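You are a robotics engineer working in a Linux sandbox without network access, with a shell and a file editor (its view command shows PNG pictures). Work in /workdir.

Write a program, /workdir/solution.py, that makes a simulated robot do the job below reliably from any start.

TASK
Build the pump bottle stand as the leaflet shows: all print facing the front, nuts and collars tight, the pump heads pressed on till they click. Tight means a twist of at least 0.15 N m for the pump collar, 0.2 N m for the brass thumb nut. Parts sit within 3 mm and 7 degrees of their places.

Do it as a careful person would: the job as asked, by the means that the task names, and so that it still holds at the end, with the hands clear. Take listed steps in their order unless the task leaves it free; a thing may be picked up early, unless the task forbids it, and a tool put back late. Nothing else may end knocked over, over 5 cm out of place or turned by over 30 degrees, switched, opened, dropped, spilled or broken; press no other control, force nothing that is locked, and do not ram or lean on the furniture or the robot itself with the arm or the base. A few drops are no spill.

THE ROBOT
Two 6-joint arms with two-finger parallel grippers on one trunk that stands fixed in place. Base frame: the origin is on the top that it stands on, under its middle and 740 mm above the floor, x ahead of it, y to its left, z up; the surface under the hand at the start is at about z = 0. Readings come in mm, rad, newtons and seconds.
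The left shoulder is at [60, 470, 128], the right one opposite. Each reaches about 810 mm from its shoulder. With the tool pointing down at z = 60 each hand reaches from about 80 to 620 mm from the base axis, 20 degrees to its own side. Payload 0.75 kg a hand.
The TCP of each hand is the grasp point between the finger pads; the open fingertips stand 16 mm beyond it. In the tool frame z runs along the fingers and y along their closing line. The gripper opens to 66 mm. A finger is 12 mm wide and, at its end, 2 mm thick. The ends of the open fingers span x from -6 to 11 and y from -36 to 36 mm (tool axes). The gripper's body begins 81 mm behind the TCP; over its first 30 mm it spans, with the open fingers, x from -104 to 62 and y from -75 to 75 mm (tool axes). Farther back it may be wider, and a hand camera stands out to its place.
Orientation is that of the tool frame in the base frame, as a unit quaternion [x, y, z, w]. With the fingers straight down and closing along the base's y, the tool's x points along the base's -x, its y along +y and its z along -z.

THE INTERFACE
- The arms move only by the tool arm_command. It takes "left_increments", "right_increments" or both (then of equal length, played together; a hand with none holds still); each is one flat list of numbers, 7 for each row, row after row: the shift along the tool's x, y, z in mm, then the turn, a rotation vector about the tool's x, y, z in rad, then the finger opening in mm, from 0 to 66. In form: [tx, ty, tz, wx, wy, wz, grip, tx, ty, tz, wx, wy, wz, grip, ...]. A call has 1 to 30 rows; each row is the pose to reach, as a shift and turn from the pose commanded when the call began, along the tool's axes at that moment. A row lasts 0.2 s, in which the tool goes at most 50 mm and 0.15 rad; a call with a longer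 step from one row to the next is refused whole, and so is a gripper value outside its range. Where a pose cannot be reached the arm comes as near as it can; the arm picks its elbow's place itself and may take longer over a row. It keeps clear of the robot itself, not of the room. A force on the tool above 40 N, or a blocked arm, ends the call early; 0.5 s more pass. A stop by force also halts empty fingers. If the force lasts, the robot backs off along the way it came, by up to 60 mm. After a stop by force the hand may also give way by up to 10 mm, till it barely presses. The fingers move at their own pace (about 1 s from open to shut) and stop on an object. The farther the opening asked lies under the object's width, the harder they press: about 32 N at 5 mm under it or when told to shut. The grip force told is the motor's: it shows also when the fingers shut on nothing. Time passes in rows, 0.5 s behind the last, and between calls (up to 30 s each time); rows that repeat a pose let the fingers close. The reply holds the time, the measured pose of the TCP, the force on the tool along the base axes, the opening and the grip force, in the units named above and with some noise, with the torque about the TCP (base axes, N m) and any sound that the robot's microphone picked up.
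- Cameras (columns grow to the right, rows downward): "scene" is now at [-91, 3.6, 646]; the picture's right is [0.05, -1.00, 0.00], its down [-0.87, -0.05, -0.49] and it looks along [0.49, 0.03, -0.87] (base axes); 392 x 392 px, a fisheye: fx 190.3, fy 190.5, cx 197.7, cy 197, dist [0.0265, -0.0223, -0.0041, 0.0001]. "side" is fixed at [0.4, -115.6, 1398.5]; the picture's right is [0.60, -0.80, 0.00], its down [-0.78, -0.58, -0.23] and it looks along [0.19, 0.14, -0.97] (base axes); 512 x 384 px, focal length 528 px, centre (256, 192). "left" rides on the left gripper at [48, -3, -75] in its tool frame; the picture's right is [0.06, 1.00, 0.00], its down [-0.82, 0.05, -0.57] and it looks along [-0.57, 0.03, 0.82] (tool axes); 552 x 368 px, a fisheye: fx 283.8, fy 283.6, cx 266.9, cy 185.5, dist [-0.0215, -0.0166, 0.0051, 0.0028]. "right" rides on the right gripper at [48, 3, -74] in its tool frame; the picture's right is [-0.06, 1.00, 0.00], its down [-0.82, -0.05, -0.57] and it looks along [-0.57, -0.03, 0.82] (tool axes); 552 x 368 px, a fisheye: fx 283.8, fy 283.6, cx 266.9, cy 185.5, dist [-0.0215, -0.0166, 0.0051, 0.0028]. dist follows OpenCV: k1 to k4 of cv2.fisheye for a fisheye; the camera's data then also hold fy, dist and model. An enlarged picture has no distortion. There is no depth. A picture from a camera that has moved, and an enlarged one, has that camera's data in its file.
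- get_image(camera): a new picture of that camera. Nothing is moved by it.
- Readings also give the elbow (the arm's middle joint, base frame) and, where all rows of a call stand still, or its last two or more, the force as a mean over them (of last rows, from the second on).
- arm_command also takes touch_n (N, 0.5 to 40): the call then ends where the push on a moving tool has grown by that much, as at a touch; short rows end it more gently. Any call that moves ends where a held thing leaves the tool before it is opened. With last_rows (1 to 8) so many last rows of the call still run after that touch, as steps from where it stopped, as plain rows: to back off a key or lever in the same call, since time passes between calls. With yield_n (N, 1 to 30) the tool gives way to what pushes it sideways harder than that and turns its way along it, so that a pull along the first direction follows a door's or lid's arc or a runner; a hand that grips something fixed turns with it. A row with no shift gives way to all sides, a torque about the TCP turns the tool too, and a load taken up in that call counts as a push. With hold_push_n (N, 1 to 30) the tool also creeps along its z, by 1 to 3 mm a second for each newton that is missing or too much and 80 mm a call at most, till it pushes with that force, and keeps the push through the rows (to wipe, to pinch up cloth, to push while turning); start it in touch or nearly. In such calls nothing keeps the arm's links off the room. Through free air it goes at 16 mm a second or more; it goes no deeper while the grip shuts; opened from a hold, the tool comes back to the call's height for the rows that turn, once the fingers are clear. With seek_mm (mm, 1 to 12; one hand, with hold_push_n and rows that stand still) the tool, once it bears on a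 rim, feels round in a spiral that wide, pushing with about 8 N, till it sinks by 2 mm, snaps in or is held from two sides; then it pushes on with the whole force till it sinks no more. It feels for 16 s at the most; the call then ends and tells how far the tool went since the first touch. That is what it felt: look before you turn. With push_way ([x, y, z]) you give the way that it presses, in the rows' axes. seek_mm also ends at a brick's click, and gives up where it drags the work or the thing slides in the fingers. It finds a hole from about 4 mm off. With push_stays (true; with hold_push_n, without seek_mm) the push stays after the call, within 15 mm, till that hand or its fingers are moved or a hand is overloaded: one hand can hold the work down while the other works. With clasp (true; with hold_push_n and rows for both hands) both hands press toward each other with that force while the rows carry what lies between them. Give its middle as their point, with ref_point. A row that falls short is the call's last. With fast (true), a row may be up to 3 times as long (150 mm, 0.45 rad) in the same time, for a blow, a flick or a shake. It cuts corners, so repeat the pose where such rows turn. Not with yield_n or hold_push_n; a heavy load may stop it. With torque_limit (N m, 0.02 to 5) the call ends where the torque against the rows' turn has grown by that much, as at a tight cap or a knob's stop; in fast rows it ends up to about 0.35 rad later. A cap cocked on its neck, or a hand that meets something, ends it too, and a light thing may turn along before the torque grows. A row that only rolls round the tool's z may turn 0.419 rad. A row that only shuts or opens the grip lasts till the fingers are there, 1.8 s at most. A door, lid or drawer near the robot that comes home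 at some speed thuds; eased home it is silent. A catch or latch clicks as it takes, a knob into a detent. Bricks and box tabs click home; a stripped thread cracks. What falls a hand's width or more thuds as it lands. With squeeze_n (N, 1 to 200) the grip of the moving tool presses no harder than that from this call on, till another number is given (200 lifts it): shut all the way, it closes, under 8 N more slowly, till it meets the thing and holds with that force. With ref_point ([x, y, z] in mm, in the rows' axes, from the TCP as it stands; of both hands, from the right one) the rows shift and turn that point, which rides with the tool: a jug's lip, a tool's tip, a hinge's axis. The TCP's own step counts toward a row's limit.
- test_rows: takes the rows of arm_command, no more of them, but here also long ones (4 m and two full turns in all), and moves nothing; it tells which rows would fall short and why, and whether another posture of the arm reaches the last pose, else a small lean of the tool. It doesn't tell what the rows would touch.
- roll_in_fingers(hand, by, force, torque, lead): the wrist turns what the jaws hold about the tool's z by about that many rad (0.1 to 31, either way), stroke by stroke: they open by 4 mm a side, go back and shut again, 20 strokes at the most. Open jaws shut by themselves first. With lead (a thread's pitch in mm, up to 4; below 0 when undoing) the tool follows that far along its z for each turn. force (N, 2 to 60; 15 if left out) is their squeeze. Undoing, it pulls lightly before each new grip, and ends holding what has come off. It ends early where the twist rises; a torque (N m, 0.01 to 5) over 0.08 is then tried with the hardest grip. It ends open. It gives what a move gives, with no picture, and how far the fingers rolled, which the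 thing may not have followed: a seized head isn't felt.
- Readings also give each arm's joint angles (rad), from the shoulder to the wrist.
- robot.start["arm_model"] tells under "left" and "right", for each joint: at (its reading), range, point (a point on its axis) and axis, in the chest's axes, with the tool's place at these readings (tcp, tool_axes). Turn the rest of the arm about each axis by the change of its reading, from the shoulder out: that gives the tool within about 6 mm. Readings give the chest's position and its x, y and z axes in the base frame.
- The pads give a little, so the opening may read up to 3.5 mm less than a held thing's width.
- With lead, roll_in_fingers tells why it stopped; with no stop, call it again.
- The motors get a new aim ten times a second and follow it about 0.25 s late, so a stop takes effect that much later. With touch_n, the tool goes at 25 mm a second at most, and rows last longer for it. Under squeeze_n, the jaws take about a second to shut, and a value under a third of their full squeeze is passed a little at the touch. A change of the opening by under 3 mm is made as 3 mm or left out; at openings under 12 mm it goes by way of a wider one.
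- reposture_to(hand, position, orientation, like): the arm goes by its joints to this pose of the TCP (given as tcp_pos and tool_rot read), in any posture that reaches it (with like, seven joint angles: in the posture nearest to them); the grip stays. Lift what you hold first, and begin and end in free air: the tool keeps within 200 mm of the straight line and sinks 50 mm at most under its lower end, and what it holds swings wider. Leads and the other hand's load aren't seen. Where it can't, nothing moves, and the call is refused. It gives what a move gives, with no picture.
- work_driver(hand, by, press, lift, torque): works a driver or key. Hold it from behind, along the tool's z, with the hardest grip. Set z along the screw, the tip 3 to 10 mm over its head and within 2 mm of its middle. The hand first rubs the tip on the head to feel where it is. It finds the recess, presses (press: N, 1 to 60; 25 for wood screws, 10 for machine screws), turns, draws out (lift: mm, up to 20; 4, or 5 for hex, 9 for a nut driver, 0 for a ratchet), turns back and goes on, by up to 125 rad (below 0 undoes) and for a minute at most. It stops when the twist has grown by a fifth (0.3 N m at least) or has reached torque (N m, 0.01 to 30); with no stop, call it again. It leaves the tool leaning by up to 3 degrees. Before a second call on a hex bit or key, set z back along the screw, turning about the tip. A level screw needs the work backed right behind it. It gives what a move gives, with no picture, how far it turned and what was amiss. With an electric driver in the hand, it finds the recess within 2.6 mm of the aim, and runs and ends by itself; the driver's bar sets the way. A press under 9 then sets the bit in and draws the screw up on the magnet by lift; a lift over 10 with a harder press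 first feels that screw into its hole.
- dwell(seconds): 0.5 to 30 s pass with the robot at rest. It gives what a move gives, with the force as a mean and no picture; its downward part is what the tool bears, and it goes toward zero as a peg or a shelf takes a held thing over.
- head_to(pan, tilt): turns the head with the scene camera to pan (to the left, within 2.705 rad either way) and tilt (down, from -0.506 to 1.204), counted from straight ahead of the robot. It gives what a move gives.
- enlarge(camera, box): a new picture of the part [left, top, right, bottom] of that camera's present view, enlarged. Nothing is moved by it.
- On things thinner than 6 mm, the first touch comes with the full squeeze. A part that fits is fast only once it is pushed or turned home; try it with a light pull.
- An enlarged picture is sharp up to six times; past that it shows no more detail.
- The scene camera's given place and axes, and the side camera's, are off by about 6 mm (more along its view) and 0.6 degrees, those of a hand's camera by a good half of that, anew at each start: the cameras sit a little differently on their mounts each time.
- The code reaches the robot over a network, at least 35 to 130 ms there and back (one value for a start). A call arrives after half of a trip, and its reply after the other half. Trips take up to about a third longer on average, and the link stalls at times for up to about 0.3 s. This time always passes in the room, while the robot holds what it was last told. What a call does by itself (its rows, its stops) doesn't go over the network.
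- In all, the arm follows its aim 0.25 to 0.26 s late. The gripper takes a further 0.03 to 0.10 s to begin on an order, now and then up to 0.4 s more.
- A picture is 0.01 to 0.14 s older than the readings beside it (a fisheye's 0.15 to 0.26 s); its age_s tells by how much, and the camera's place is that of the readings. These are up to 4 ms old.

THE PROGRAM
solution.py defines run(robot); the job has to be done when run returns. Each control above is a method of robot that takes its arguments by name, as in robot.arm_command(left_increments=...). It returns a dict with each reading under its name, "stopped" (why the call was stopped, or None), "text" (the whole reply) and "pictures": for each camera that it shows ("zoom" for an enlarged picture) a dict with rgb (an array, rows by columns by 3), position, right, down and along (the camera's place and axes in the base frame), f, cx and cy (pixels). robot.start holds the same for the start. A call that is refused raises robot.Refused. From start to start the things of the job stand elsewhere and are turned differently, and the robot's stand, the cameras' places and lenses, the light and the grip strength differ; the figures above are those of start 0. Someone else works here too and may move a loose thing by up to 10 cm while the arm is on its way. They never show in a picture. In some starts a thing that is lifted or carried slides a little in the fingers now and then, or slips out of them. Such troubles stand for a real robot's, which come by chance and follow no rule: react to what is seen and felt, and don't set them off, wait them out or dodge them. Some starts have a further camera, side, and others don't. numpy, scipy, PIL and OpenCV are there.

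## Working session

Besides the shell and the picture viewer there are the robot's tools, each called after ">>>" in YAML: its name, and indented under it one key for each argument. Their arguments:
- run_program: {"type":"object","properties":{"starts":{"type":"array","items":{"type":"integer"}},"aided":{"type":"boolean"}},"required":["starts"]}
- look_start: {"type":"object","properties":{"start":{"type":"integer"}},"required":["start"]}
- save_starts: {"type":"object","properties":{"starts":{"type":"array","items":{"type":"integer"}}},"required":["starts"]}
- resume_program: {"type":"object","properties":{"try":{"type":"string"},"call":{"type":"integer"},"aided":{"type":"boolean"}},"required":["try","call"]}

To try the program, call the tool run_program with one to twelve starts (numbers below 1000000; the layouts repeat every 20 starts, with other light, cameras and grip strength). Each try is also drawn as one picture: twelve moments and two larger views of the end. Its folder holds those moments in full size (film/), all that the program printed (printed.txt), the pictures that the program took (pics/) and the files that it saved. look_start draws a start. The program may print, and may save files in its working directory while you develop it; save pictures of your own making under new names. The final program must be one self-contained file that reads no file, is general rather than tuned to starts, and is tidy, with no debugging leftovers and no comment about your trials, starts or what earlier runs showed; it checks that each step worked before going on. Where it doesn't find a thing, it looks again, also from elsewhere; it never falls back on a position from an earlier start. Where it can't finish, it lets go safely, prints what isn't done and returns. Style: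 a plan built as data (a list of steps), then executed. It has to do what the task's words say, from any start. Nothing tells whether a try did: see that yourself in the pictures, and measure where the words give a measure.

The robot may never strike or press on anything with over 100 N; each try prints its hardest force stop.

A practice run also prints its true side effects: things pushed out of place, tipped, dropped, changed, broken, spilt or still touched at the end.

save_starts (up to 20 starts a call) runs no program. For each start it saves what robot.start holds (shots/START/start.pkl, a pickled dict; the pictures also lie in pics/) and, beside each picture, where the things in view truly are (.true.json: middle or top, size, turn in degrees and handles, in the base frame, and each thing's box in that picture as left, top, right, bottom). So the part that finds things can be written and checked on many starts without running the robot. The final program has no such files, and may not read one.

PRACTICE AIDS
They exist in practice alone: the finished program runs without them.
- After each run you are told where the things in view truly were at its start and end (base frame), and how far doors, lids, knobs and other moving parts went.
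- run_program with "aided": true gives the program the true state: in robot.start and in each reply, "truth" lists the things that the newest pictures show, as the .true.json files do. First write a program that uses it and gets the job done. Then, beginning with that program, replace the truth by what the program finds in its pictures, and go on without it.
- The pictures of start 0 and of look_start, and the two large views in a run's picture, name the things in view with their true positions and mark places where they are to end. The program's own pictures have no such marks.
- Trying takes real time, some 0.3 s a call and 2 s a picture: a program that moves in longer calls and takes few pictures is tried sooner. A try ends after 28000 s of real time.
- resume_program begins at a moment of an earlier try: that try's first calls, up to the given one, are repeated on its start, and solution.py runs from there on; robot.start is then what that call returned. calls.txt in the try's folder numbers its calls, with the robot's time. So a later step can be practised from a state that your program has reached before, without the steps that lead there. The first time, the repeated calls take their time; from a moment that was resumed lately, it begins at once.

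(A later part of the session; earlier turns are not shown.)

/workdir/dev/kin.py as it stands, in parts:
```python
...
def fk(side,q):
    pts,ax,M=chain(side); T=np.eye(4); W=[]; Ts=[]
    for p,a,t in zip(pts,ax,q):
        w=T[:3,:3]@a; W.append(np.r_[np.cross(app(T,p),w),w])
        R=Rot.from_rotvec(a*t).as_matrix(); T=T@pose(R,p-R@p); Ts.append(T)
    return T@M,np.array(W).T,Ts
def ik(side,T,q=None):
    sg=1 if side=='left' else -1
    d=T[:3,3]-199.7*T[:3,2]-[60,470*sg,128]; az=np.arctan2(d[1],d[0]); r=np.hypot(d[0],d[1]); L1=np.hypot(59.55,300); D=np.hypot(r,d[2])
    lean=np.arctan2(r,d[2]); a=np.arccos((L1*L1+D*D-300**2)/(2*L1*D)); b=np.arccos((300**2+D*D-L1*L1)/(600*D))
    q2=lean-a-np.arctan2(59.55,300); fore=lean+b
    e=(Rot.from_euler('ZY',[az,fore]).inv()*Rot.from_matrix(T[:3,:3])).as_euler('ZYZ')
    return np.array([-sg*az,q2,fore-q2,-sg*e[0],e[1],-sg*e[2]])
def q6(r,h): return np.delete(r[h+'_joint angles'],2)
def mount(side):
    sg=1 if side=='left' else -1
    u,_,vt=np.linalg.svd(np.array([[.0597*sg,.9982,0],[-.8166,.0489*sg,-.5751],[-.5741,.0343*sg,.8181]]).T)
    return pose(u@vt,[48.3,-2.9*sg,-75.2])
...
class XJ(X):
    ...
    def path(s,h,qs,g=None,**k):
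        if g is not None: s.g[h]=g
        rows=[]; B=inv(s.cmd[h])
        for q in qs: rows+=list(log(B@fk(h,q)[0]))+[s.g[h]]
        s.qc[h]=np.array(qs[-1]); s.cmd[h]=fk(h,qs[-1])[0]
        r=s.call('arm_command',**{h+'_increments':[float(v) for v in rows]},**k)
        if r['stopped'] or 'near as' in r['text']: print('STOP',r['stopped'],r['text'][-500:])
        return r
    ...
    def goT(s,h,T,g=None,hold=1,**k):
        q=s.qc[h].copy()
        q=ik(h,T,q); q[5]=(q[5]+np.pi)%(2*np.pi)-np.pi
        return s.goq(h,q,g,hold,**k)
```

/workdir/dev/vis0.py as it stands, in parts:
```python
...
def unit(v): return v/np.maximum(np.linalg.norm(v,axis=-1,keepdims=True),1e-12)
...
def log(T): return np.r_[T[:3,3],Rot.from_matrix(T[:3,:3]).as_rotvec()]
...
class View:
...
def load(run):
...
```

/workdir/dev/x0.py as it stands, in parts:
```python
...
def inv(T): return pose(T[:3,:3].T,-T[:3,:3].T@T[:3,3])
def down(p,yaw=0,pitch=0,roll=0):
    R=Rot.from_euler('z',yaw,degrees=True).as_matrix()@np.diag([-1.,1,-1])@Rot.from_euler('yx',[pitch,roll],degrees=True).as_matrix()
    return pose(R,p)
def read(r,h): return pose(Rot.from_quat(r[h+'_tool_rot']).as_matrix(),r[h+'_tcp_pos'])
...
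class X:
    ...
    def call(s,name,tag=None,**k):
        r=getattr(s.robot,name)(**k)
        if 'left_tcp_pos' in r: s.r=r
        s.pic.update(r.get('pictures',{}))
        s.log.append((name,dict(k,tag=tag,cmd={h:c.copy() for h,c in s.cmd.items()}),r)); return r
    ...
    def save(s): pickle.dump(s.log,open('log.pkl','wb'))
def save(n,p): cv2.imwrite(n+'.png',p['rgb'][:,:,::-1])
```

View /workdir/pics/t.png

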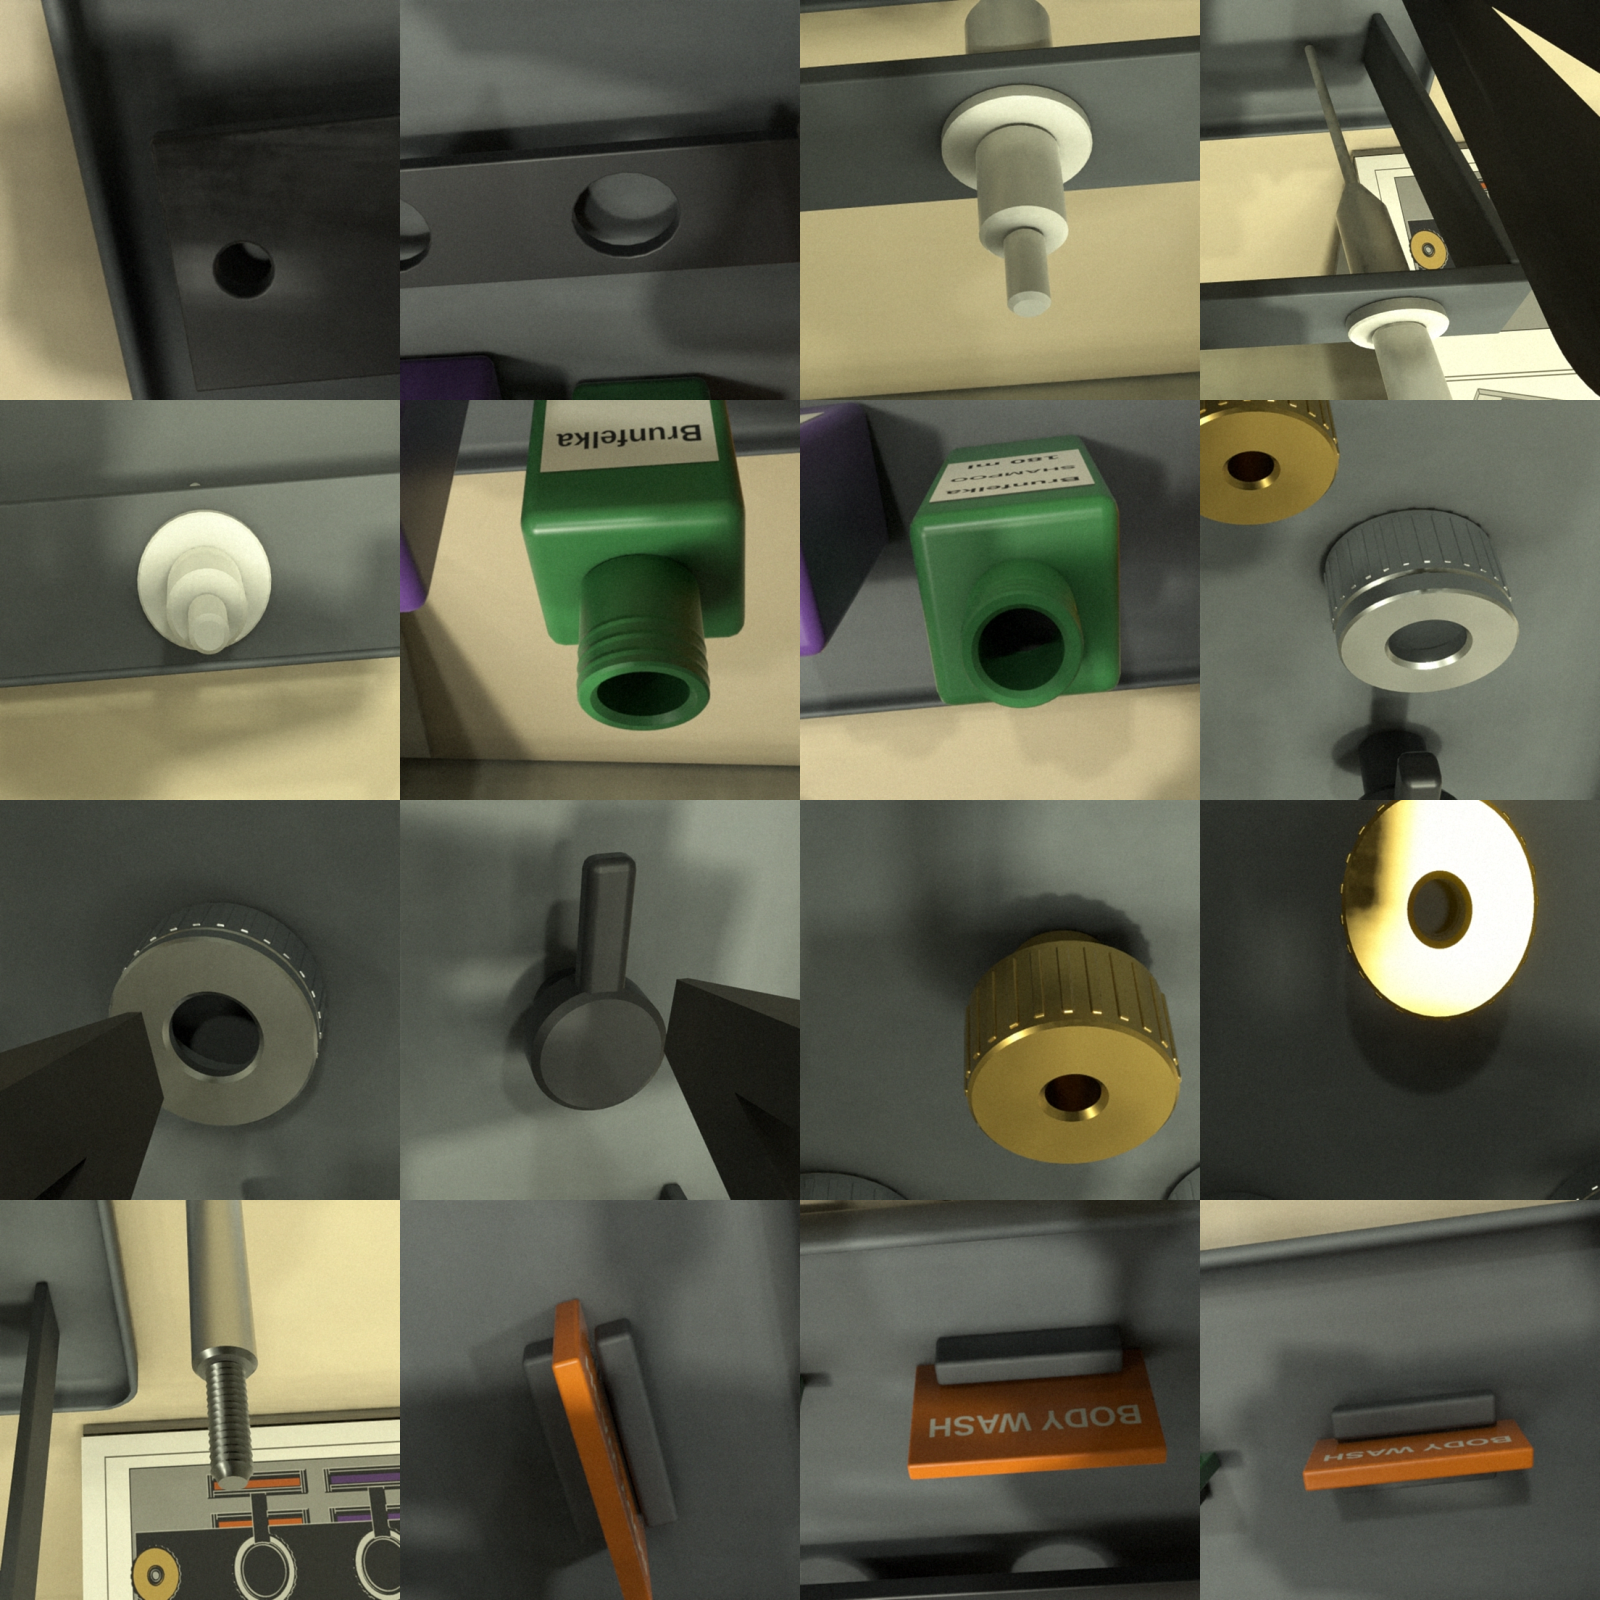

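```bash
cd /workdir/dev; python3 f8.py 2>&1 | grep -v "true-read" | cut -c1-220 | head -50; python3 - <<'E'
import pickle
L=pickle.load(open('/workdir/runs/008_start2/log.pkl','rb'))
print(L[5][2]['text']); print([k for k in L[5][2]])
print(L[0][2]['arm_model']['left'])
E
cat ../runs/007_start14/solution.py | tail -30; tail -20 ../runs/007_start14/printed.txt | cut -c1-200
```

```text
joint 0 mrad cmd [  8.  16.  24.  16.   8.   0.  -8. -16. -24. -16.  -8.   0.]
      read-cmd [-1.7 -1.2 -1.9  4.7  4.4  4.9  3.   4.   3.3 -2.4 -2.6  0.2]
joint 1 mrad cmd [ 20.  40.  60.  40.  20.   0. -20. -40. -60. -40. -20.   0.]
      read-cmd [-14.4 -16.3 -13.5   6.3  26.1  26.7  24.2  25.7  21.3   0.9 -15.6 -14.4]
joint 2 mrad cmd [ 12.  24.  36.  24.  12.  -0. -12. -24. -36. -24. -12.  -0.]
      read-cmd [-2.6 -7.7 -6.5  4.6  5.1  4.2 11.8  6.6  4.3 -4.7 -6.8 -2.6]
joint 3 mrad cmd [ 12.  24.  36.  24.  12.  -0. -12. -24. -36. -24. -12.  -0.]
      read-cmd [-14.7 -11.1  -8.1   2.   -2.5  -0.6  -0.7  -5.7  -3.2  -8.4  -9.5 -10. ]
joint 4 mrad cmd [ 12.  24.  36.  24.  12.   0. -12. -24. -36. -24. -12.   0.]
      read-cmd [-5.  -6.9 -7.2  5.8 12.   5.6  6.7  0.3  4.7 -7.3 -3.1  0.8]
joint 5 mrad cmd [ 12.  24.  36.  24.  12.   0. -12. -24. -36. -24. -12.   0.]
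      read-cmd [-3.1 -1.9  0.8  7.4  4.5  7.4  4.4  7.2  4.9 -1.2 -2.8 -0.7]
creep 131.1 [ 0.8 25.1  2.1 -7.9 -1.6 -0.3] [-0.3  1.2 -2.3 -0.1 -2.1  0. ]
creep 133.7 [ 0.9 23.8  1.6 -6.8 -1.5 -0.6] [ 0.   0.9 -1.9  0.  -1.7  0. ]
creep 138.4 [ 0.  21.4  2.5 -5.8 -1.7 -1.9] [ 0.2  1.1 -1.8  0.1 -1.7  0. ]
creep 147.0 [ 0.3 18.8  0.6 -6.7 -0.  -1.3] [ 0.1  0.9 -1.  -0.  -1.1 -0. ]
creep 163.6 [ 1.1 12.   2.1 -7.3 -1.8 -0.3] [-0.   0.1 -1.3 -0.  -1.  -0. ]
1 0 Kp [62.301 -0.235] res 0.245 dev pct [-1.9 -0.5  1.4  5.3  6.1  9.1]
1 1 Kp [35.667  0.19 ] res 1.513 dev pct [-19.2 -15.4 -10.9  18.6  23.   25.3]
1 2 Kp [412.461  -1.05 ] res 1.956 dev pct [-10.2  -4.9  -3.2   6.8   8.3  12. ]
1 3 Kp [13.247  0.063] res 0.155 dev pct [-11.4 -10.   -7.5  -4.3  -2.3  -0.3]
1 4 Kp [39.041 -0.49 ] res 2.214 dev pct [-7.3 -4.8 -3.1  1.1  4.4  7.6]
1 5 Kp [ 6.57  -0.016] res 0.028 dev pct [-4.2 -2.   1.   6.   8.7  9.7]
0 0 Kp [75.589 -0.124] res 0.254 dev pct [-2.6 -0.9 -0.4  5.   6.1  8.3]
0 1 Kp [59.669 -0.224] res 1.505 dev pct [-14.8 -11.   -7.3  27.7  29.5  31.6]
0 2 Kp [357.748   0.036] res 1.745 dev pct [-11.4  -9.   -7.3   4.5   6.8  10.9]
0 3 Kp [14.926  0.127] res 0.172 dev pct [-11.6  -9.3  -8.6  -5.8  -4.9  -2.8]
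0 4 Kp [96.744 -0.873] res 1.904 dev pct [-4.  -1.4  0.4  5.5  6.6 11.6]
0 5 Kp [ 3.974 -0.015] res 0.028 dev pct [-5.4 -1.9  0.1  4.4  6.5  8.6]
taken
['stopped', 'text', 'taken', 'truth', 'pictures']
{'at': [0.94161, 0.48241, 0.00017, 0.93096, 0.0, 1.74254, 0.93864], 'range': [[-3.05433, 3.05433], [-1.81514, 1.22173], [0.0, 0.0], [0.03491, 3.10669], [-3.05433, 3.05433], [-1.8326, 2.19911], [-3.05433, 3.05433]], 'point': [[60.0, 470.0, -48.0], [60.0, 470.0, 0.0], [60.0, 470.0, 0.0], [173.0, 314.8, 238.2], [289.2, 155.1, 269.5], [347.3, 75.3, 285.2], [346.4, 76.5, 180.4]], 'axis': [[0.0, 0.0, -1.0], [0.8085, 0.5885, 0.0], [0.0, 0.0, 0.0], [0.8085, 0.5885, 0.0], [-0.5813, 0.7985, -0.1567], [0.8085, 0.5885, -0.0001], [0.0085, -0.0116, 0.9999]], 'slides': [False, False, False, False, False, False, False], 'tcp': [345.7, 77.6, 85.4], 'tool_axes': [[-1.0, 0.002, 0.0078], [0.0021, 0.9999, 0.0116], [-0.0077, 0.0116, -0.9999]]}
import sys; sys.path.insert(0,'/workdir/dev')
from kin import *
def run(robot):
    x=XJ(robot)
    st=[t for t in robot.start['truth'] if t['name']=='bottle stand'][0]
    C=np.array(st['centre']); 
    try:
        x.goT('left',down([280,350,280])); x.goT('right',down([280,-380,280]))
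        h='left'
        x.goT(h,down([C[0],C[1],230])); x.goT(h,down([C[0]-40,C[1],90]),hold=4); q0=x.qc[h].copy()
        x.snap(h,tag='ref')
        for j,a in enumerate([.008,.02,.012,.012,.012,.012]):
            for k in [1,2,3,2,1,0,-1,-2,-3,-2,-1,0]:
                q=q0.copy(); q[j]+=a*k; x.goq(h,q,hold=3); x.zoom(h,(276,138),138,tag=f'j{j}',hy=138)
        # creep
        q=q0.copy(); q[1]+=.05; x.goq(h,q); x.goq(h,q0)
        for t in (1,2,4,8,16): x.call('dwell',seconds=t,tag='creep')
        # random joint steps
        rng=np.random.default_rng(0)
        x.goT(h,down([C[0]-40,C[1],190]),hold=2); q0=x.qc[h].copy()
        for k in range(40):
            x.goq(h,q0+rng.normal(size=6)*[.01,.03,.015,.01,.01,.01],hold=int(rng.integers(0,4)),tag='step')
        x.goT(h,down([280,350,280]))
        h='right'
        x.goT(h,down([C[0]-40,C[1],190]),hold=2); q0=x.qc[h].copy()
        for k in range(40):
            x.goq(h,q0+rng.normal(size=6)*[.01,.03,.015,.01,.01,.01],hold=int(rng.integers(0,4)),tag='step')
    finally: x.save()
/workdir/dev/kin.py:17: RuntimeWarning: invalid value encountered in arccos
  lean=np.arctan2(r,d[2]); a=np.arccos((L1*L1+D*D-300**2)/(2*L1*D)); b=np.arccos((300**2+D*D-L1*L1)/(600*D))
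Traceback (most recent call last):
  File "solution.py", line 10, in run
    x.goT(h,down([C[0],C[1],230])); x.goT(h,down([C[0]-40,C[1],90]),hold=4); q0=x.qc[h].copy()
    ~~~~~^^^^^^^^^^^^^^^^^^^^^^^^^
  File "/workdir/dev/kin.py", line 43, in goT
    q=ik(h,T,q); q[5]=(q[5]+np.pi)%(2*np.pi)-np.pi
  File "/workdir/dev/kin.py", line 19, in ik
    e=(Rot.from_euler('ZY',[az,fore]).inv()*Rot.from_matrix(T[:3,:3])).as_euler('ZYZ')
       ~~~~~~~~~~~~~~~~~~~~~~~~~~~~~~~~~~~~^~~~~~~~~~~~~~~~~~~~~~~~~~
  File "scipy/spatial/transform/_rotation.pyx", line 2692, in scipy.spatial.transform._rotation.Rotation.__mul__
  File "scipy/spatial/transform/_rotation.pyx", line 870, in scipy.spatial.transform._rotation.Rotation.__init__
ValueError: Found zero norm quaternions in `quat`.
```

```bash
cd /workdir/dev; python3 - <<'E'
from kin import *
np.set_printoptions(precision=2,suppress=True,linewidth=190)
L=pickle.load(open('/workdir/runs/008_start2/log.pkl','rb'))
A=[];B=[];C=[]
for i,(n,k,r) in enumerate(L):
    if n=='enlarge':
        v=View(r['pictures']['zoom']); r0=L[i-1][2]; h=k['camera']
        if not A: print({k:v for k,v in r['pictures']['zoom'].items() if k!='rgb'})
        qc=ik(h,v.T@inv(mount(h))); A.append(q6(r0,h)-qc); B.append(ik(h,read(r0,h))-qc); C.append(log(inv(v.T@inv(mount(h)))@read(r0,h)))
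for X in (A,B): print(np.mean(X,0)*1e3,np.std(X,0)*1e3)
print(np.mean(C,0)*[1,1,1,1e3,1e3,1e3],np.std(C,0)*[1,1,1,1e3,1e3,1e3])
E
grep -l -i "drag\|post" ../runs/*/solution.py; tail -22 ../runs/005_start3/solution.py
```

```text
{'position': array([217.1, -91.5, 166.1]), 'right': array([ 0.05,  1.  , -0.  ]), 'down': array([ 0.82, -0.04,  0.58]), 'along': array([ 0.58, -0.03, -0.82]), 'f': 420.5, 'cx': 252.7, 'cy': 386.7, 'age_s': 0.211}
[-1.4   1.34 -0.7   0.15 -0.58 -1.28] [0.48 0.63 0.78 0.57 0.64 0.82]
[-1.3   1.22 -0.6  -0.83 -1.   -0.  ] [0.5  0.58 0.85 0.87 1.06 1.01]
[-0.78 -0.05  0.36  0.05 -0.86  1.  ] [0.15 0.13 0.14 0.72 0.85 0.73]
../runs/004_start2/solution.py
../runs/008_start2/solution.py
../runs/009_start2/solution.py
../runs/009_start25/solution.py
            # fingers at several openings
            x.go(h,down([150,sg*200,200]))
            for g in (66,44,24,10,0):
                x.go(h,down([150,sg*200,200]),g=g,hold=6); x.snap(h,tag=f'f{g}')
                x.zoom(h,(276,184),138,tag=f'fz{g}',hy=138)
            x.go(h,down([C[0],C[1],230]),g=66)
            yaws=[0,-50,-100,-150,-200,-150,-100,-50,0,50,100,50] 
            for yw in yaws:
                view(h,'roll',down([C[0],C[1],170],sg*yw))
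            for k in range(22):
                yw=sg*rng.uniform(-110,70); z=rng.uniform(150,260)
                off=Rot.from_euler('z',yw,degrees=True).apply([rng.uniform(-110,0),rng.uniform(-70,70),0])
                p=C+off; p[2]=z
                view(h,'rand',down(p,yw,rng.uniform(-12,12),rng.uniform(-12,12)))
            x.go(h,down([C[0],C[1],230],0))
            for z in (120,80,50,80): view(h,'low',down([C[0]-10,C[1],z],0))
            x.go(h,down([C[0],C[1],230],0))
            x.go(h,down([280,sg*380,280]))
        x.call('head_to',pan=0,tilt=0.7)
        for yw in (0,90,-90):
            x.go('left',down([250,0,330],yw),hold=3); p=x.snap('scene'); c=proj(p,[250,0,420]); save(f'grip{yw}',x.zoom('scene',c,70,hy=70))
    finally: x.save()
```

```bash
cd /workdir; cat > solution.py <<'E'
import sys; sys.path.insert(0,'/workdir/dev')
from kin import *
np.set_printoptions(precision=1,suppress=True,linewidth=250)
def run(robot):
    x=XJ(robot); rng=np.random.default_rng(0)
    try:
        for h,sg in(('left',1),('right',-1)):
            T=down([280,350*sg,280]); r=x.call('reposture_to',hand=h,position=[280,350*sg,280],orientation=[0,1,0,0]); x.cmd[h]=T; x.qc[h]=ik(h,T)
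        h='left'; x.goT(h,down([230,30,190],-70),hold=3); q0=x.qc[h].copy()
        for j,a in enumerate([.001,.004,.002,.002,.002,.002]):
            for k in list(range(1,17))+list(range(15,-1,-1)):
                q=q0.copy(); q[j]+=a*k; x.path(h,[q],tag=f'j{j}')
        for k in range(6):
            q=q0+[.04,.06,.04,.04,.04,.04]*np.array([1,-1,1,1,1,1])*(-1)**k*.5; x.path(h,[(q+x.qc[h])/2,q],tag='big')
            for i in range(3): x.path(h,[q],tag='hold')
    finally: x.save()
E
```

```text
(no output)
```

>>> run_program:
  starts: [12]
  aided: true

```text
start 12: the program ran to its end; ended at 173 s after 219 calls; force stops 0; side effects: none; picture: runs/010_start12/film.png
truly, at the start (base frame, mm): bottle stand middle [330.0, 61.0, 62.0], turned -17.0 degrees; shampoo bottle middle [405.0, 322.0, 65.0], turned -90.0 degrees; shampoo sign middle [231.0, 251.0, 17.0], turned -90.0 degrees; pump body middle [441.0, -180.0, 72.0], turned -89.0 degrees; conditioner bottle middle [399.0, 253.0, 65.0], turned -156.0 degrees; conditioner sign middle [230.0, 391.0, 17.0], turned -90.0 degrees; pump body middle [443.0, -250.0, 72.0], turned -89.0 degrees; body wash bottle middle [405.0, 406.0, 65.0], turned -90.0 degrees; body wash sign middle [230.0, 321.0, 17.0], turned -90.0 degrees; pump body middle [444.0, -320.0, 72.0], turned -89.0 degrees; locking bar middle [305.0, 321.0, 18.0], turned -90.0 degrees; pump collar middle [306.0, -184.0, 13.0], turned -89.0 degrees; pump head middle [365.0, -182.0, 17.0], turned -89.0 degrees; pump collar middle [308.0, -254.0, 13.0], turned -89.0 degrees; pump head middle [367.0, -252.0, 17.0], turned -89.0 degrees; pump collar middle [310.0, -324.0, 13.0], turned -89.0 degrees
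truly, at the end (base frame, mm): bottle stand middle [330.0, 61.0, 62.0], turned -17.0 degrees; shampoo bottle middle [405.0, 322.0, 65.0], turned -90.0 degrees; shampoo sign middle [231.0, 251.0, 17.0], turned -90.0 degrees; pump body middle [441.0, -180.0, 72.0], turned -89.0 degrees; conditioner bottle middle [399.0, 253.0, 65.0], turned -156.0 degrees; conditioner sign middle [230.0, 391.0, 17.0], turned -90.0 degrees; pump body middle [443.0, -250.0, 72.0], turned -89.0 degrees; body wash bottle middle [405.0, 406.0, 65.0], turned -90.0 degrees; body wash sign middle [230.0, 321.0, 17.0], turned -90.0 degrees; pump body middle [444.0, -320.0, 72.0], turned -89.0 degrees; locking bar middle [305.0, 321.0, 18.0], turned -90.0 degrees; pump collar middle [306.0, -184.0, 13.0], turned -89.0 degrees; pump head middle [365.0, -182.0, 17.0], turned -89.0 degrees; pump collar middle [308.0, -254.0, 13.0], turned -89.0 degrees; pump head middle [367.0, -252.0, 17.0], turned -89.0 degrees; pump collar middle [310.0, -324.0, 13.0], turned -89.0 degrees
```

```bash
cd /workdir/dev; python3 - <<'E'
from kin import *
np.set_printoptions(precision=0,suppress=True,linewidth=250)
L=pickle.load(open('/workdir/runs/010_start12/log.pkl','rb')); h='left'
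R={}
for n,k,r in L:
    if k.get('tag'): R.setdefault(k['tag'] if k['tag']!='hold' else 'big',[]).append(np.r_[ik(h,k['cmd'][h]),q6(r,h)])
q0=R['j0'][-1][:6]
for j in range(6):
    a=np.array(R[f'j{j}']); print(j,'cmd ',(a[:,j]-q0[j])*1e3); print('  read',(a[:,6+j]-q0[j])*1e3); print('  others ptp',np.ptp(a[:,6:],axis=0)*1e3)
a=np.array(R['big']); print(((a[:,6:]-a[:,:6])*1e3).T)
E
```

```text
0 cmd  [ 1.  2.  3.  4.  5.  6.  7.  8.  9. 10. 11. 12. 13. 14. 15. 16. 15. 14. 13. 12. 11. 10.  9.  8.  7.  6.  5.  4.  3.  2.  1.  0.]
  read [-3. -1. -1.  1.  1.  2.  4.  6.  8.  8.  9. 11. 13. 13. 13. 14. 14. 14. 14. 14. 14. 14. 11. 11.  9.  9.  9.  6.  6.  6.  2.  1.]
  others ptp [17.  7.  6.  1.  7.  7.]
1 cmd  [ 4.  8. 12. 16. 20. 24. 28. 32. 36. 40. 44. 48. 52. 56. 60. 64. 60. 56. 52. 48. 44. 40. 36. 32. 28. 24. 20. 16. 12.  8.  4.  0.]
  read [14. 14. 16. 23. 23. 32. 32. 32. 39. 39. 48. 48. 58. 58. 68. 68. 68. 70. 70. 70. 68. 68. 68. 68. 65. 65. 62. 58. 53. 44. 39. 37.]
  others ptp [ 2. 56. 11.  3. 11.  2.]
2 cmd  [ 2.  4.  6.  8. 10. 12. 14. 16. 18. 20. 22. 24. 26. 28. 30. 32. 30. 28. 26. 24. 22. 20. 18. 16. 14. 12. 10.  8.  6.  4.  2.  0.]
  read [13. 13. 16. 23. 25. 25. 25. 28. 30. 30. 35. 41. 48. 46. 46. 46. 46. 46. 46. 44. 41. 41. 39. 37. 35. 34. 32. 32. 25. 21. 20. 20.]
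  others ptp [ 0. 12. 35.  3. 12.  0.]
3 cmd  [ 2.  4.  6.  8. 10. 12. 14. 16. 18. 20. 22. 24. 26. 28. 30. 32. 30. 28. 26. 24. 22. 20. 18. 16. 14. 12. 10.  8.  6.  4.  2.  0.]
  read [-2.  2.  2.  2.  2. 10. 12. 12. 12. 12. 21. 21. 21. 21. 21. 21. 21. 21. 21. 21. 23. 23. 23. 21. 12. 12. 12. 12.  3.  3.  3.  3.]
  others ptp [ 3.  5.  7. 25.  3.  4.]
4 cmd  [ 2.  4.  6.  8. 10. 12. 14. 16. 18. 20. 22. 24. 26. 28. 30. 32. 30. 28. 26. 24. 22. 20. 18. 16. 14. 12. 10.  8.  6.  4.  2.  0.]
  read [ 2.  2.  2.  2.  2.  2.  2.  9.  9.  9. 16. 16. 16. 16. 23. 23. 23. 23. 23. 23. 23. 23. 23. 14. 14. 14. 14. 14. 14.  6.  6.  6.]
  others ptp [ 2.  2.  3.  5. 21.  2.]
5 cmd  [ 2.  4.  6.  8. 10. 12. 14. 16. 18. 20. 22. 24. 26. 28. 30. 32. 30. 28. 26. 24. 22. 20. 18. 16. 14. 12. 10.  8.  6.  4.  2.  0.]
  read [-1.  6.  6.  6.  6.  6. 11. 11. 11. 11. 15. 15. 20. 22. 27. 27. 29. 29. 29. 29. 23. 23. 23. 23. 20. 20. 11. 11.  4.  4.  4. -1.]
  others ptp [ 2.  3.  8.  6. 14. 30.]
[[ -6.  -4.  -4.  -4.  -0.  -0.  -0.  -0.  -6.  -6.  -6.  -6.   3.   1.   1.   1.  -4.  -2.  -2.  -2.   1.   1.   1.   1.]
 [ 37.  37.  37.  36. -12. -12. -12. -10.  30.  29.  29.  29.   0.   2.   2.   2.  36.  36.  34.  34.  -9.  -3.  -3.  -3.]
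 [  3.   3.   5.   5.  38.  36.  36.  34.  14.  15.  15.  17.  22.  20.  19.  19.   7.   7.   8.   8.  38.  31.  29.  29.]
 [ -4.  -4.  -4.  -4.   4.   4.   3.   3.  -4.  -1.  -1.  -1.   3.   3.   3.   3.  -6.  -4.  -4.  -4.   4.   3.   3.   3.]
 [ -4.  -4.  -2.  -2.  -4.  -6.  -6.  -6.  -9.  -9.  -9.  -9.   5.   5.   5.   3.  -6.  -4.  -2.  -2.  -6.  -6.  -6.  -6.]
 [ -5.  -3.  -3.  -3.  -2.  -4.  -4.  -4.  -5.  -5.  -5.  -5.  -0.  -2.  -2.  -2.  -2.  -0.  -0.  -0.   2.  -0.  -0.  -0.]]
```

```bash
cd /workdir/dev; python3 - <<'E'
from kin import *
np.set_printoptions(precision=0,suppress=True,linewidth=250)
L=pickle.load(open('/workdir/runs/010_start12/log.pkl','rb')); h='left'
R={}
for n,k,r in L:
    if k.get('tag'):
        q=q6(r,h); F,W,_=fk(h,q); f=np.array(r[h+'_wrist_force']); tau=(W[:3].T@f+W[3:].T@np.cross(F[:3,3],f))/1000+W[3:].T@r[h+'_wrist_torque']
        R.setdefault(k['tag'] if k['tag']!='hold' else 'big',[]).append(np.r_[ik(h,k['cmd'][h]),q,tau,r['time_s'],F[:3,3]-k['cmd'][h][:3,3]])
q0=R['j0'][-1][:6]
for j in (4,5):
    a=np.array(R[f'j{j}']); print(j); print(((a[:,6:12]-q0)*1e3).T); print(a[:,12:18].T*100); print(a[:,19:].T*10)
print(np.diff(a[:,18])[:5]*100)
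print(L[-30][2]['text'][:600])
E
```

```text
4
[[-1. -1. -1. -1. -1. -1. -1. -1. -1. -1. -1. -1. -1. -1. -1.  1.  1.  1.  1.  1.  1.  1.  1.  1.  1.  1.  1.  1.  1.  1.  1.  1.]
 [18. 18. 18. 18. 18. 18. 18. 18. 18. 16. 16. 16. 16. 16. 16. 16. 16. 16. 16. 16. 16. 16. 16. 16. 16. 16. 16. 16. 16. 16. 16. 16.]
 [14. 13. 13. 13. 14. 14. 14. 14. 16. 16. 16. 16. 16. 16. 16. 16. 16. 16. 16. 16. 16. 16. 14. 14. 14. 14. 14. 14. 13. 13. 14. 13.]
 [ 2.  2.  2.  2.  2.  2. -2. -2. -2. -2. -2. -2. -2. -2. -2. -2. -2. -2. -2. -2. -2. -2. -2.  2.  2.  2. -0. -0. -0. -3. -3. -3.]
 [ 2.  2.  2.  2.  2.  2.  2.  9.  9.  9. 16. 16. 16. 16. 23. 23. 23. 23. 23. 23. 23. 23. 23. 14. 14. 14. 14. 14. 14.  6.  6.  6.]
 [-3. -3. -3. -3. -3. -3. -3. -3. -3. -3. -3. -3. -3. -3. -3. -3. -3. -3. -3. -3. -3. -3. -3. -3. -3. -3. -3. -3. -3. -1. -1. -1.]]
[[ -35.  -23.   -7.   -2.   27.   36.  -11.  -26.   29.   -1.   -1.  -67.  -60.   15.  -41.  -33.   11.    1.  -13.    7.  -17.   -1.  -40.    8.   45.    3.   11.  -22.   11.   33.   48.   -2.]
 [ 135.  145.  -13. -118. -115.  -82.  -94.  -30. -143.  -46.   41.   42.   96.  -47.   59.   80.   39.  138.  -30.  -36.    4.  115.   93.  -30.   11.  209.   73.   71.  149.  -39.  -28.  113.]
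 [ 228.  238. -104. -359. -310. -304. -318. -126. -393. -253.  -15.    8.   28. -245.  -17.   19.   -4.  232.  -97. -107.  -87.  181.  215.  -56.   76.  300.   84.   88.  270. -101. -103.  174.]
 [  -9.   -4.    6.    9.   21.   23.    2.  -23.    2.  -12.   -9.  -38.  -32.    1.  -28.  -24.   -1.   -6.   -8.    3.   -9.   -3.  -16.   -2.   27.   -0.    7.   -8.    9.   12.   18.   -9.]
 [  98.   99.  -83. -236. -195. -207. -233. -101. -253. -201.  -59.  -40.  -53. -199.  -74.  -53.  -49.  100.  -46.  -49.  -57.   96.  148.   -8.   70.  137.   48.   55.  168.  -41.  -46.   99.]
 [  -2.   -3.   -3.   -1.    2.    1.   -1.    1.    1.   -2.    3.    2.    0.    3.    3.   -3.   -4.    0.   -2.   -2.   -4.   -2.   -1.    1.    5.   -1.    1.    6.   -1.    2.   -0.    2.]]
[[  -5.   -3.   -1.   -0.    1.    2.   11.    7.    7.    8.    5.    6.    8.    9.    6.   -2.   -3.   -5.   -6.   -7.   -9.  -10.  -10.  -13.  -14.  -16.  -13.  -15.  -16.   -6.   -8.   -8.]
 [  16.   11.    7.    3.    2.   -2.   -3.    6.    6.    3.   13.    9.    5.    2.   11.    4.    8.   11.   15.   19.   22.   26.   26.   10.   14.   18.   23.   27.   28.   19.   25.   27.]
 [-127. -124. -124. -124. -127. -127. -127. -127. -133. -124. -123. -123. -123. -123. -123. -123. -123. -123. -122. -122. -122. -122. -116. -117. -117. -117. -117. -117. -114. -115. -118. -115.]]
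5
[[ 1.  1.  1.  1.  1.  1.  1.  1.  1.  1.  1.  1. -1.  1.  1. -1. -1. -1.  1.  1.  1.  1.  1.  1.  1.  1.  1.  1.  1.  1.  1.  1.]
 [16. 16. 16. 16. 16. 14. 14. 14. 14. 14. 14. 14. 14. 14. 14. 14. 14. 14. 14. 14. 14. 14. 14. 13. 13. 13. 13. 13. 13. 13. 13. 13.]
 [13. 13. 13. 13. 13. 13. 13. 13. 14. 14. 14. 14. 14. 13. 13. 13. 13. 14. 14. 16. 21. 21. 21. 21. 21. 21. 20. 20. 18. 18. 18. 18.]
 [-3. -3. -3. -3. -3. -3. -3. -3. -3. -3. -0.  2. -2. -2. -2. -2. -2. -2. -2. -2. -2. -2. -2. -2. -2. -2.  2.  3. -0. -0. -0. -0.]
 [ 6.  4.  4.  4.  4.  4.  0.  0. -1. -1. -1. -1.  0.  0.  0. -1. -1. -3. -3. -5. -8. -8. -8. -8. -8. -8. -7. -5.  0.  0.  0.  0.]
 [-1.  6.  6.  6.  6.  6. 11. 11. 11. 11. 15. 15. 20. 22. 27. 27. 29. 29. 29. 29. 23. 23. 23. 23. 20. 20. 11. 11.  4.  4.  4. -1.]]
[[ -31.  -48.  -18.   13.  -14.   14.  -18.   25.   23.  -17.    9.   48.   19.   27.   21.  -10.  -18.   11.  -36.  -29.  -44.   -6.    5.   48.  -19.   32.  -17.   -8.   29.   -7.   -3.   13.]
 [  52.    9.   37.   -7.   20.  -33.  -51.  -39. -127. -138.  -63.  146.  173.  117.   19.  -51.  -70. -162.  -89. -154. -160.   17.   31.   32.  -75.  -42.  206.  229.  217.  181.  106.  158.]
 [ 135.  -17.   14.  -16.   -6.  -75. -116. -127. -354. -364. -181.  171.  289.  256.   57.  -91. -135. -372. -304. -395. -421.  -33.  -36.  -55. -184. -129.  352.  349.  345.  232.  164.  225.]
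 [ -17.  -19.   -6.    5.   -8.    6.   -5.    9.    6.   -9.   -9.    7.   14.   20.    5.   -4.  -13.    5.  -14.  -18.  -16.   -0.    4.   25.   -8.   19.  -16.  -13.   21.   -6.   -3.    4.]
 [  99.    7.   14.   11.    6.  -25.  -48.  -64. -210. -214. -109.   48.  127.  130.   57.  -25.  -52. -205. -203. -230. -247.  -27.  -41.  -54.  -90.  -65.  165.  149.  155.  100.   79.  105.]
 [   1.   -3.   -5.   -5.   -2.   -2.   -1.   -1.   -4.   -7.   -4.   -7.   -1.   -0.   -4.   -4.   -4.    2.   -7.   -4.    3.    5.    1.   -0.    7.    7.    4.    5.    5.    0.    1.   -1.]]
[[  -8.   -7.   -7.   -7.   -7.   -7.   -5.   -5.   -5.   -5.  -10.  -14.    2.   -6.   -6.    3.    3.    4.   -5.   -5.   -6.   -6.   -6.   -7.   -7.   -7.  -14.  -17.  -14.  -14.  -14.  -14.]
 [  27.   23.   23.   23.   23.   24.   17.   17.   17.   17.   15.   13.   21.   16.   16.   17.   17.   16.   12.   12.   16.   16.   16.   16.   16.   16.   14.   17.   24.   24.   24.   24.]
 [-115. -115. -115. -115. -115. -105. -106. -106. -109. -109. -109. -109. -109. -106. -106. -106. -106. -109. -109. -115. -130. -130. -130. -125. -125. -125. -122. -122. -116. -116. -116. -116.]]
[70. 80. 80. 70. 80.]
time_s: 150.1
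left_tcp_pos: [228.8, 31.6, 177.4]
left_tool_rot: [0.568, 0.823, 0.006, -0.012]
left_wrist_force: [-3.4, 9.6, -6.2]
left_wrist_torque: [-0.29, -0.22, 0.04]
left_grip_width: 65.9
left_grip_force: 0.1
left_joint angles: [1.203, 0.414, 0.0, 1.161, 0.002, 1.593, -0.009]
left_elbow: [123.0, 307.0, 378.9]
right_tcp_pos: [280.6, -349.8, 276.4]
right_tool_rot: [0.0, 1.0, -0.003, -0.007]
right_wrist_force: [-0.1, -0.2, 0.4]
right_wrist_torque: [-0.01, -0.04, 0.01]
right_grip_width: 65.9
right_grip_force: 0.1
right_joint angles: [0.499, -0.333, 0.0, 1.754, 0.002, 1.738, 0.499]
right_elbow:
```

```bash
cd /workdir/dev; python3 - <<'E'
from kin import *
np.set_printoptions(precision=0,suppress=True,linewidth=250)
L=pickle.load(open('/workdir/runs/010_start12/log.pkl','rb')); h='left'
for tags in (('big','hold'),('j0',),('j5',)):
    A=np.array([np.r_[r['left_wrist_force'],np.array(r['left_wrist_torque'])*100,r['right_wrist_force'][2]*10,np.array(r['right_tcp_pos'][2])*10-2700] for n,k,r in L if k.get('tag') in tags]); print(tags); print(A.T)
print([k['left_increments'] for n,k,r in L if k.get('tag')=='j5'][3])
E
```

```text
('big', 'hold')
[[  8.   6.   6.   6.  -6.  -6.  -6.  -6.   7.   7.   6.   6.  -7.  -7.  -6.  -6.   7.   6.   5.   4.  -7.  -6.  -8.  -6.]
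 [-17. -16. -16. -15.  16.  14.  12.  13. -18. -17. -16. -15.  15.  16.  16.  14. -18. -12. -12. -12.  15.  15.  15.  15.]
 [  3.   2.   2.   1.  -4.  -4.  -3.  -3.   3.   3.   3.   2.  -4.  -4.  -5.  -4.   3.   1.   0.   0.  -4.  -5.  -4.  -4.]
 [-28. -31. -30. -29.  28.  29.  26.  28. -28. -22. -23. -21.  28.  19.  12.  12. -29. -31. -29. -22.  26.   9.  10.   9.]
 [-26. -22. -18. -18.  20.  21.  21.  19. -21. -17. -18. -17.  22.  19.  15.  15. -24. -24. -19. -18.  25.  15.  12.  15.]
 [ -2.   0.   0.  -2.   4.   0.  -1.   3.  -2.   0.  -2.  -2.   3.   1.   8.   5.  -3.  -4.  -2.  -3.   2.   3.   2.  -2.]
 [ -3.   4.   2.   1.   1.  -5.  -6.   2.  -7.  -8.  -4.   1.  -3.  -1.  -2.  -5.  -7.  -5.   1.  -1.  -2.   8.  -7.   3.]
 [ 64.  64.  64.  64.  64.  64.  64.  64.  64.  64.  64.  64.  65.  65.  65.  65.  65.  65.  65.  65.  65.  65.  65.  65.]]
('j0',)
[[ -5.  -5.  -7.  -3.  -1.  -2.  -2.  -2.  -1.   1.   0.   3.   2.  -2.  -1.   0.   0.   1.  -0.  -2.  -1.  -0.  -3.  -1.  -4.  -4.  -3.  -3.  -4.  -6.  -2.  -2.]
 [ 16.  16.  16.   5.   5.   5.   6.   6.   1.  -0.   0.  -7.  -3.   6.   5.   1.  -1.  -2.   2.   3.  -2.   0.   6.   2.   8.  10.   9.   8.   6.  16.   9.   3.]
 [ -4.  -6.  -5.   0.   0.   0.   1.  -0.   3.   3.   2.   6.   4.  -2.  -1.   1.   2.   3.   0.   0.   2.   1.  -2.   0.  -3.  -4.  -3.  -3.  -3.  -8.  -4.   1.]
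 [ 33.  16.  10.  36.  33.  38.  37.  32.  37.  38.  33.  37.  32.   3.  -1.   7.  17.  13.  12.  10.  19.  17.  -8.  -1.  -7. -14. -13. -13. -14. -27. -13.  18.]
 [  4.  -4.  -6.   2.   5.  10.   4.   0.   7.   5.   4.   9.   4.  -3.  -5.  -5.  -3.   4.  -3.  -2.  -1.   2.  -8.  -5. -10. -12. -14. -12. -13. -17. -14.  -1.]
 [ -1.   7.   4.   5.  -1.   2.   3.  -1.  -1.  -6.   2.   5.   1.   1.   3.  -2.   0.  -1.   1.   5.   3.   2.  -1.   1.   3.   4.   3.   3.   4.   5.  -3.  -2.]
 [ 30.  32.  21.  26.  22.   8.  19.  29.  18.  26.  23.  14.  15.  14.   5.  12.  12.   2.   6.   4.  10.   7.   4.   9.  -4.   5.   0.   0.   9.   9.   4.   4.]
 [ 41.  40.  40.  40.  40.  40.  40.  40.  40.  40.  40.  40.  41.  41.  41.  41.  41.  42.  42.  42.  42.  43.  43.  43.  43.  44.  44.  44.  45.  45.  45.  46.]]
('j5',)
[[ -1.   2.   1.   0.   1.   1.   2.   1.   4.   5.   2.  -2.  -3.  -4.  -1.   1.   2.   4.   5.   6.   6.   1.   1.   0.   3.   1.  -3.  -3.  -4.  -2.  -2.  -2.]
 [  4.  -1.  -1.  -1.  -1.  -3.  -4.  -5. -12. -12.  -6.   3.   8.   8.   1.  -3.  -4. -12. -10. -12. -13.  -2.  -2.  -4.  -6.  -5.  10.   9.   9.   5.   4.   5.]
 [ -1.   1.   0.   1.   0.   2.   2.   2.   5.   5.   2.  -4.  -5.  -4.   0.   2.   3.   6.   3.   6.   6.   0.  -0.   0.   3.   2.  -6.  -7.  -6.  -4.  -3.  -4.]
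 [ 17.  35.  29.  28.  30.  30.  32.  32.  33.  30.  20. -22. -37. -37.  26.  33.  37.  36.  12.  35.  34.  15.   8.  12.  37.  29. -29. -28. -31.   2.  -3.  -1.]
 [  2.  17.  15.  12.  11.  12.  16.  11.  11.  14.  -4. -19.  -8.  -6.   7.  15.  11.  14.   9.  10.  15.   6.   5.  10.  11.  14. -22. -23.  -5.  -3.  -4.  -2.]
 [  1.  -3.  -5.  -5.  -2.  -2.  -1.  -1.  -4.  -7.  -4.  -7.  -1.   0.  -4.  -4.  -4.   2.  -7.  -4.   3.   5.   1.   0.   7.   7.   4.   5.   5.   0.   1.  -1.]
 [  2.  -4.   0.   1.  -3.  -1.   8.  -3.  -8.   6.   9.   3.  -5.  -5.   4.  -1.  -4.   0.   3.   6.   4.   3. -10.   3.  -1.   4.   4.  -2.  -3.   2.  13.   7.]
 [ 63.  63.  63.  63.  64.  64.  64.  64.  64.  64.  64.  64.  64.  64.  64.  64.  64.  64.  64.  64.  64.  64.  64.  64.  64.  64.  64.  64.  64.  64.  64.  64.]]
[-1.4210854715202004e-14, 5.684341886080802e-14, 0.0, -1.5072045188521818e-20, 1.1021774133992142e-20, -0.002000000000000001, 66.0]
```

```bash
cd /workdir/dev; python3 - <<'E'
from kin import *
np.set_printoptions(precision=0,suppress=True,linewidth=250)
L=pickle.load(open('/workdir/runs/010_start12/log.pkl','rb')); h='left'
q0=[ik(h,k['cmd'][h]) for n,k,r in L if k.get('tag')=='j0'][-1]; W=fk(h,q0)[1]; rad=unit(np.array([170,-440,0.]))
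for j in (1,3,4):
    A=np.array([np.r_[(ik(h,k['cmd'][h])-q0)[j]*1e3,(q6(r,h)-q0)[j]*1e3,W[3:,4]@r['left_wrist_torque']*100,W[3:,3]@r['left_wrist_torque']*100,rad@r['left_wrist_force'],r['left_wrist_force'][2]] for n,k,r in L if k.get('tag')==f'j{j}']); print(j,'cmd read t5 t4 Frad Fz'); print(A.T)
E
```

```text
1 cmd read t5 t4 Frad Fz
[[  4.   8.  12.  16.  20.  24.  28.  32.  36.  40.  44.  48.  52.  56.  60.  64.  60.  56.  52.  48.  44.  40.  36.  32.  28.  24.  20.  16.  12.   8.   4.   0.]
 [ 14.  14.  16.  23.  23.  32.  32.  32.  39.  39.  48.  48.  58.  58.  68.  68.  68.  70.  70.  70.  68.  68.  68.  68.  65.  65.  62.  58.  53.  44.  39.  37.]
 [ 39. -28.  26. -38.  24. -34.  27.  35. -25.  28. -29.  34.  -1.  33. -11.  37.  17. -39.  34. -17.  -9. -37.  27. -36.  20. -36. -35.  14.   1.  33.  38.  -9.]
 [-12. -11. -11.   4.   8.   8.   6.   4.   5.   5.   2.   3.   3.   2.   7.   9.   8.   8.  -5.  -1.   2.   0.   9.   9. -11. -11.  -9.   8.  -5.  -9. -17.  -9.]
 [  4.  -4.   1.  -9.   3. -10.  -1.   4.  -4.   5.  -8.   2.  -9.   0. -12.   1.   1. -16.  11.   9.  12.   2.  15.   6.  11.   5.  -3.   9.  12.  18.  21.  16.]
 [  5.   0.   5.  -2.   5.  -3.   4.   6.   1.   5.  -1.   6.   0.   4.  -2.   4.   3.  -7.   5.   1.   2.  -3.   2.  -4.  -1.  -4.  -8.  -2.  -1.   3.   6.   1.]]
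3 cmd read t5 t4 Frad Fz
[[  2.   4.   6.   8.  10.  12.  14.  16.  18.  20.  22.  24.  26.  28.  30.  32.  30.  28.  26.  24.  22.  20.  18.  16.  14.  12.  10.   8.   6.   4.   2.   0.]
 [ -2.   2.   2.   2.   2.  10.  12.  12.  12.  12.  21.  21.  21.  21.  21.  21.  21.  21.  21.  21.  23.  23.  23.  21.  12.  12.  12.  12.   3.   3.   3.   3.]
 [ 37.  -2.  -7. -26. -22. -36. -33. -20. -20. -13.  15.  15.  -1.  10. -10.  26.  28.  14.  26.  17.  12.  11.  -4.  -1. -10.  10.  24.  21.   9.  35.  35.  33.]
 [  5.  -9.  -9. -11.  -8.  -9. -12. -11. -10.  -8. -10. -13.  -9.  -5.  -8.  -8. -10.  -6. -10.  -8.  -9.   2.   1.  -1.   6.  -6.  -7.  -4.  -1.  -7.  -9. -14.]
 [ 10.  -4.  -5.  -9.  -8.  -9.  -8.  -3.  -3.  -4.   6.   6.  -1.   5.  -4.   5.   8.   1.   9.   4.   3.   3.  -3.  -3.   0.   3.  11.  10.   6.   5.   5.   7.]
 [  1.  -5.  -4.  -7.  -7.  -7.  -7.  -4.  -4.  -3.   2.   0.  -3.  -0.  -4.   1.   3.  -0.   2.   0.   1.   0.  -3.  -4.  -2.  -0.   4.   3.   1.   2.   2.   2.]]
4 cmd read t5 t4 Frad Fz
[[  2.   4.   6.   8.  10.  12.  14.  16.  18.  20.  22.  24.  26.  28.  30.  32.  30.  28.  26.  24.  22.  20.  18.  16.  14.  12.  10.   8.   6.   4.   2.   0.]
 [  2.   2.   2.   2.   2.   2.   2.   9.   9.   9.  16.  16.  16.  16.  23.  23.  23.  23.  23.  23.  23.  23.  23.  14.  14.  14.  14.  14.  14.   6.   6.   6.]
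 [-34. -37.  -0.  13.  12.  14. -16. -14.   8. -13. -35. -34. -34. -22. -38. -36. -34. -33.  29.  31.  29.   8.  23.  34.  15.  -6.  23.  27.  26.  35.  39.  17.]
 [  7.   8.  10.  10.   8.   8.   7. -12. -11. -10.  -9. -10.  -6.  -7. -11.  -9.  -4.  -7.  -2.   1.   1.  -2.   1.  -6.   6.  -1.   2.  -1.   5.  -3.  -2.  -9.]
 [ -7.  -7.   4.  13.  10.  11.  11.   4.  13.   9.   1.   0.   1.   9.   2.   1.   1.  -7.   4.   4.   4.  -5.  -6.   2.  -3.  -7.  -1.  -1.  -7.   4.   4.  -4.]
 [ -4.  -5.   1.   4.   4.   3.   3.   1.   5.   2.  -2.  -2.  -3.   2.  -2.  -2.  -2.  -4.   2.   2.   1.  -3.  -2.   2.  -0.  -5.  -1.  -1.  -3.   2.   2.  -2.]]
```

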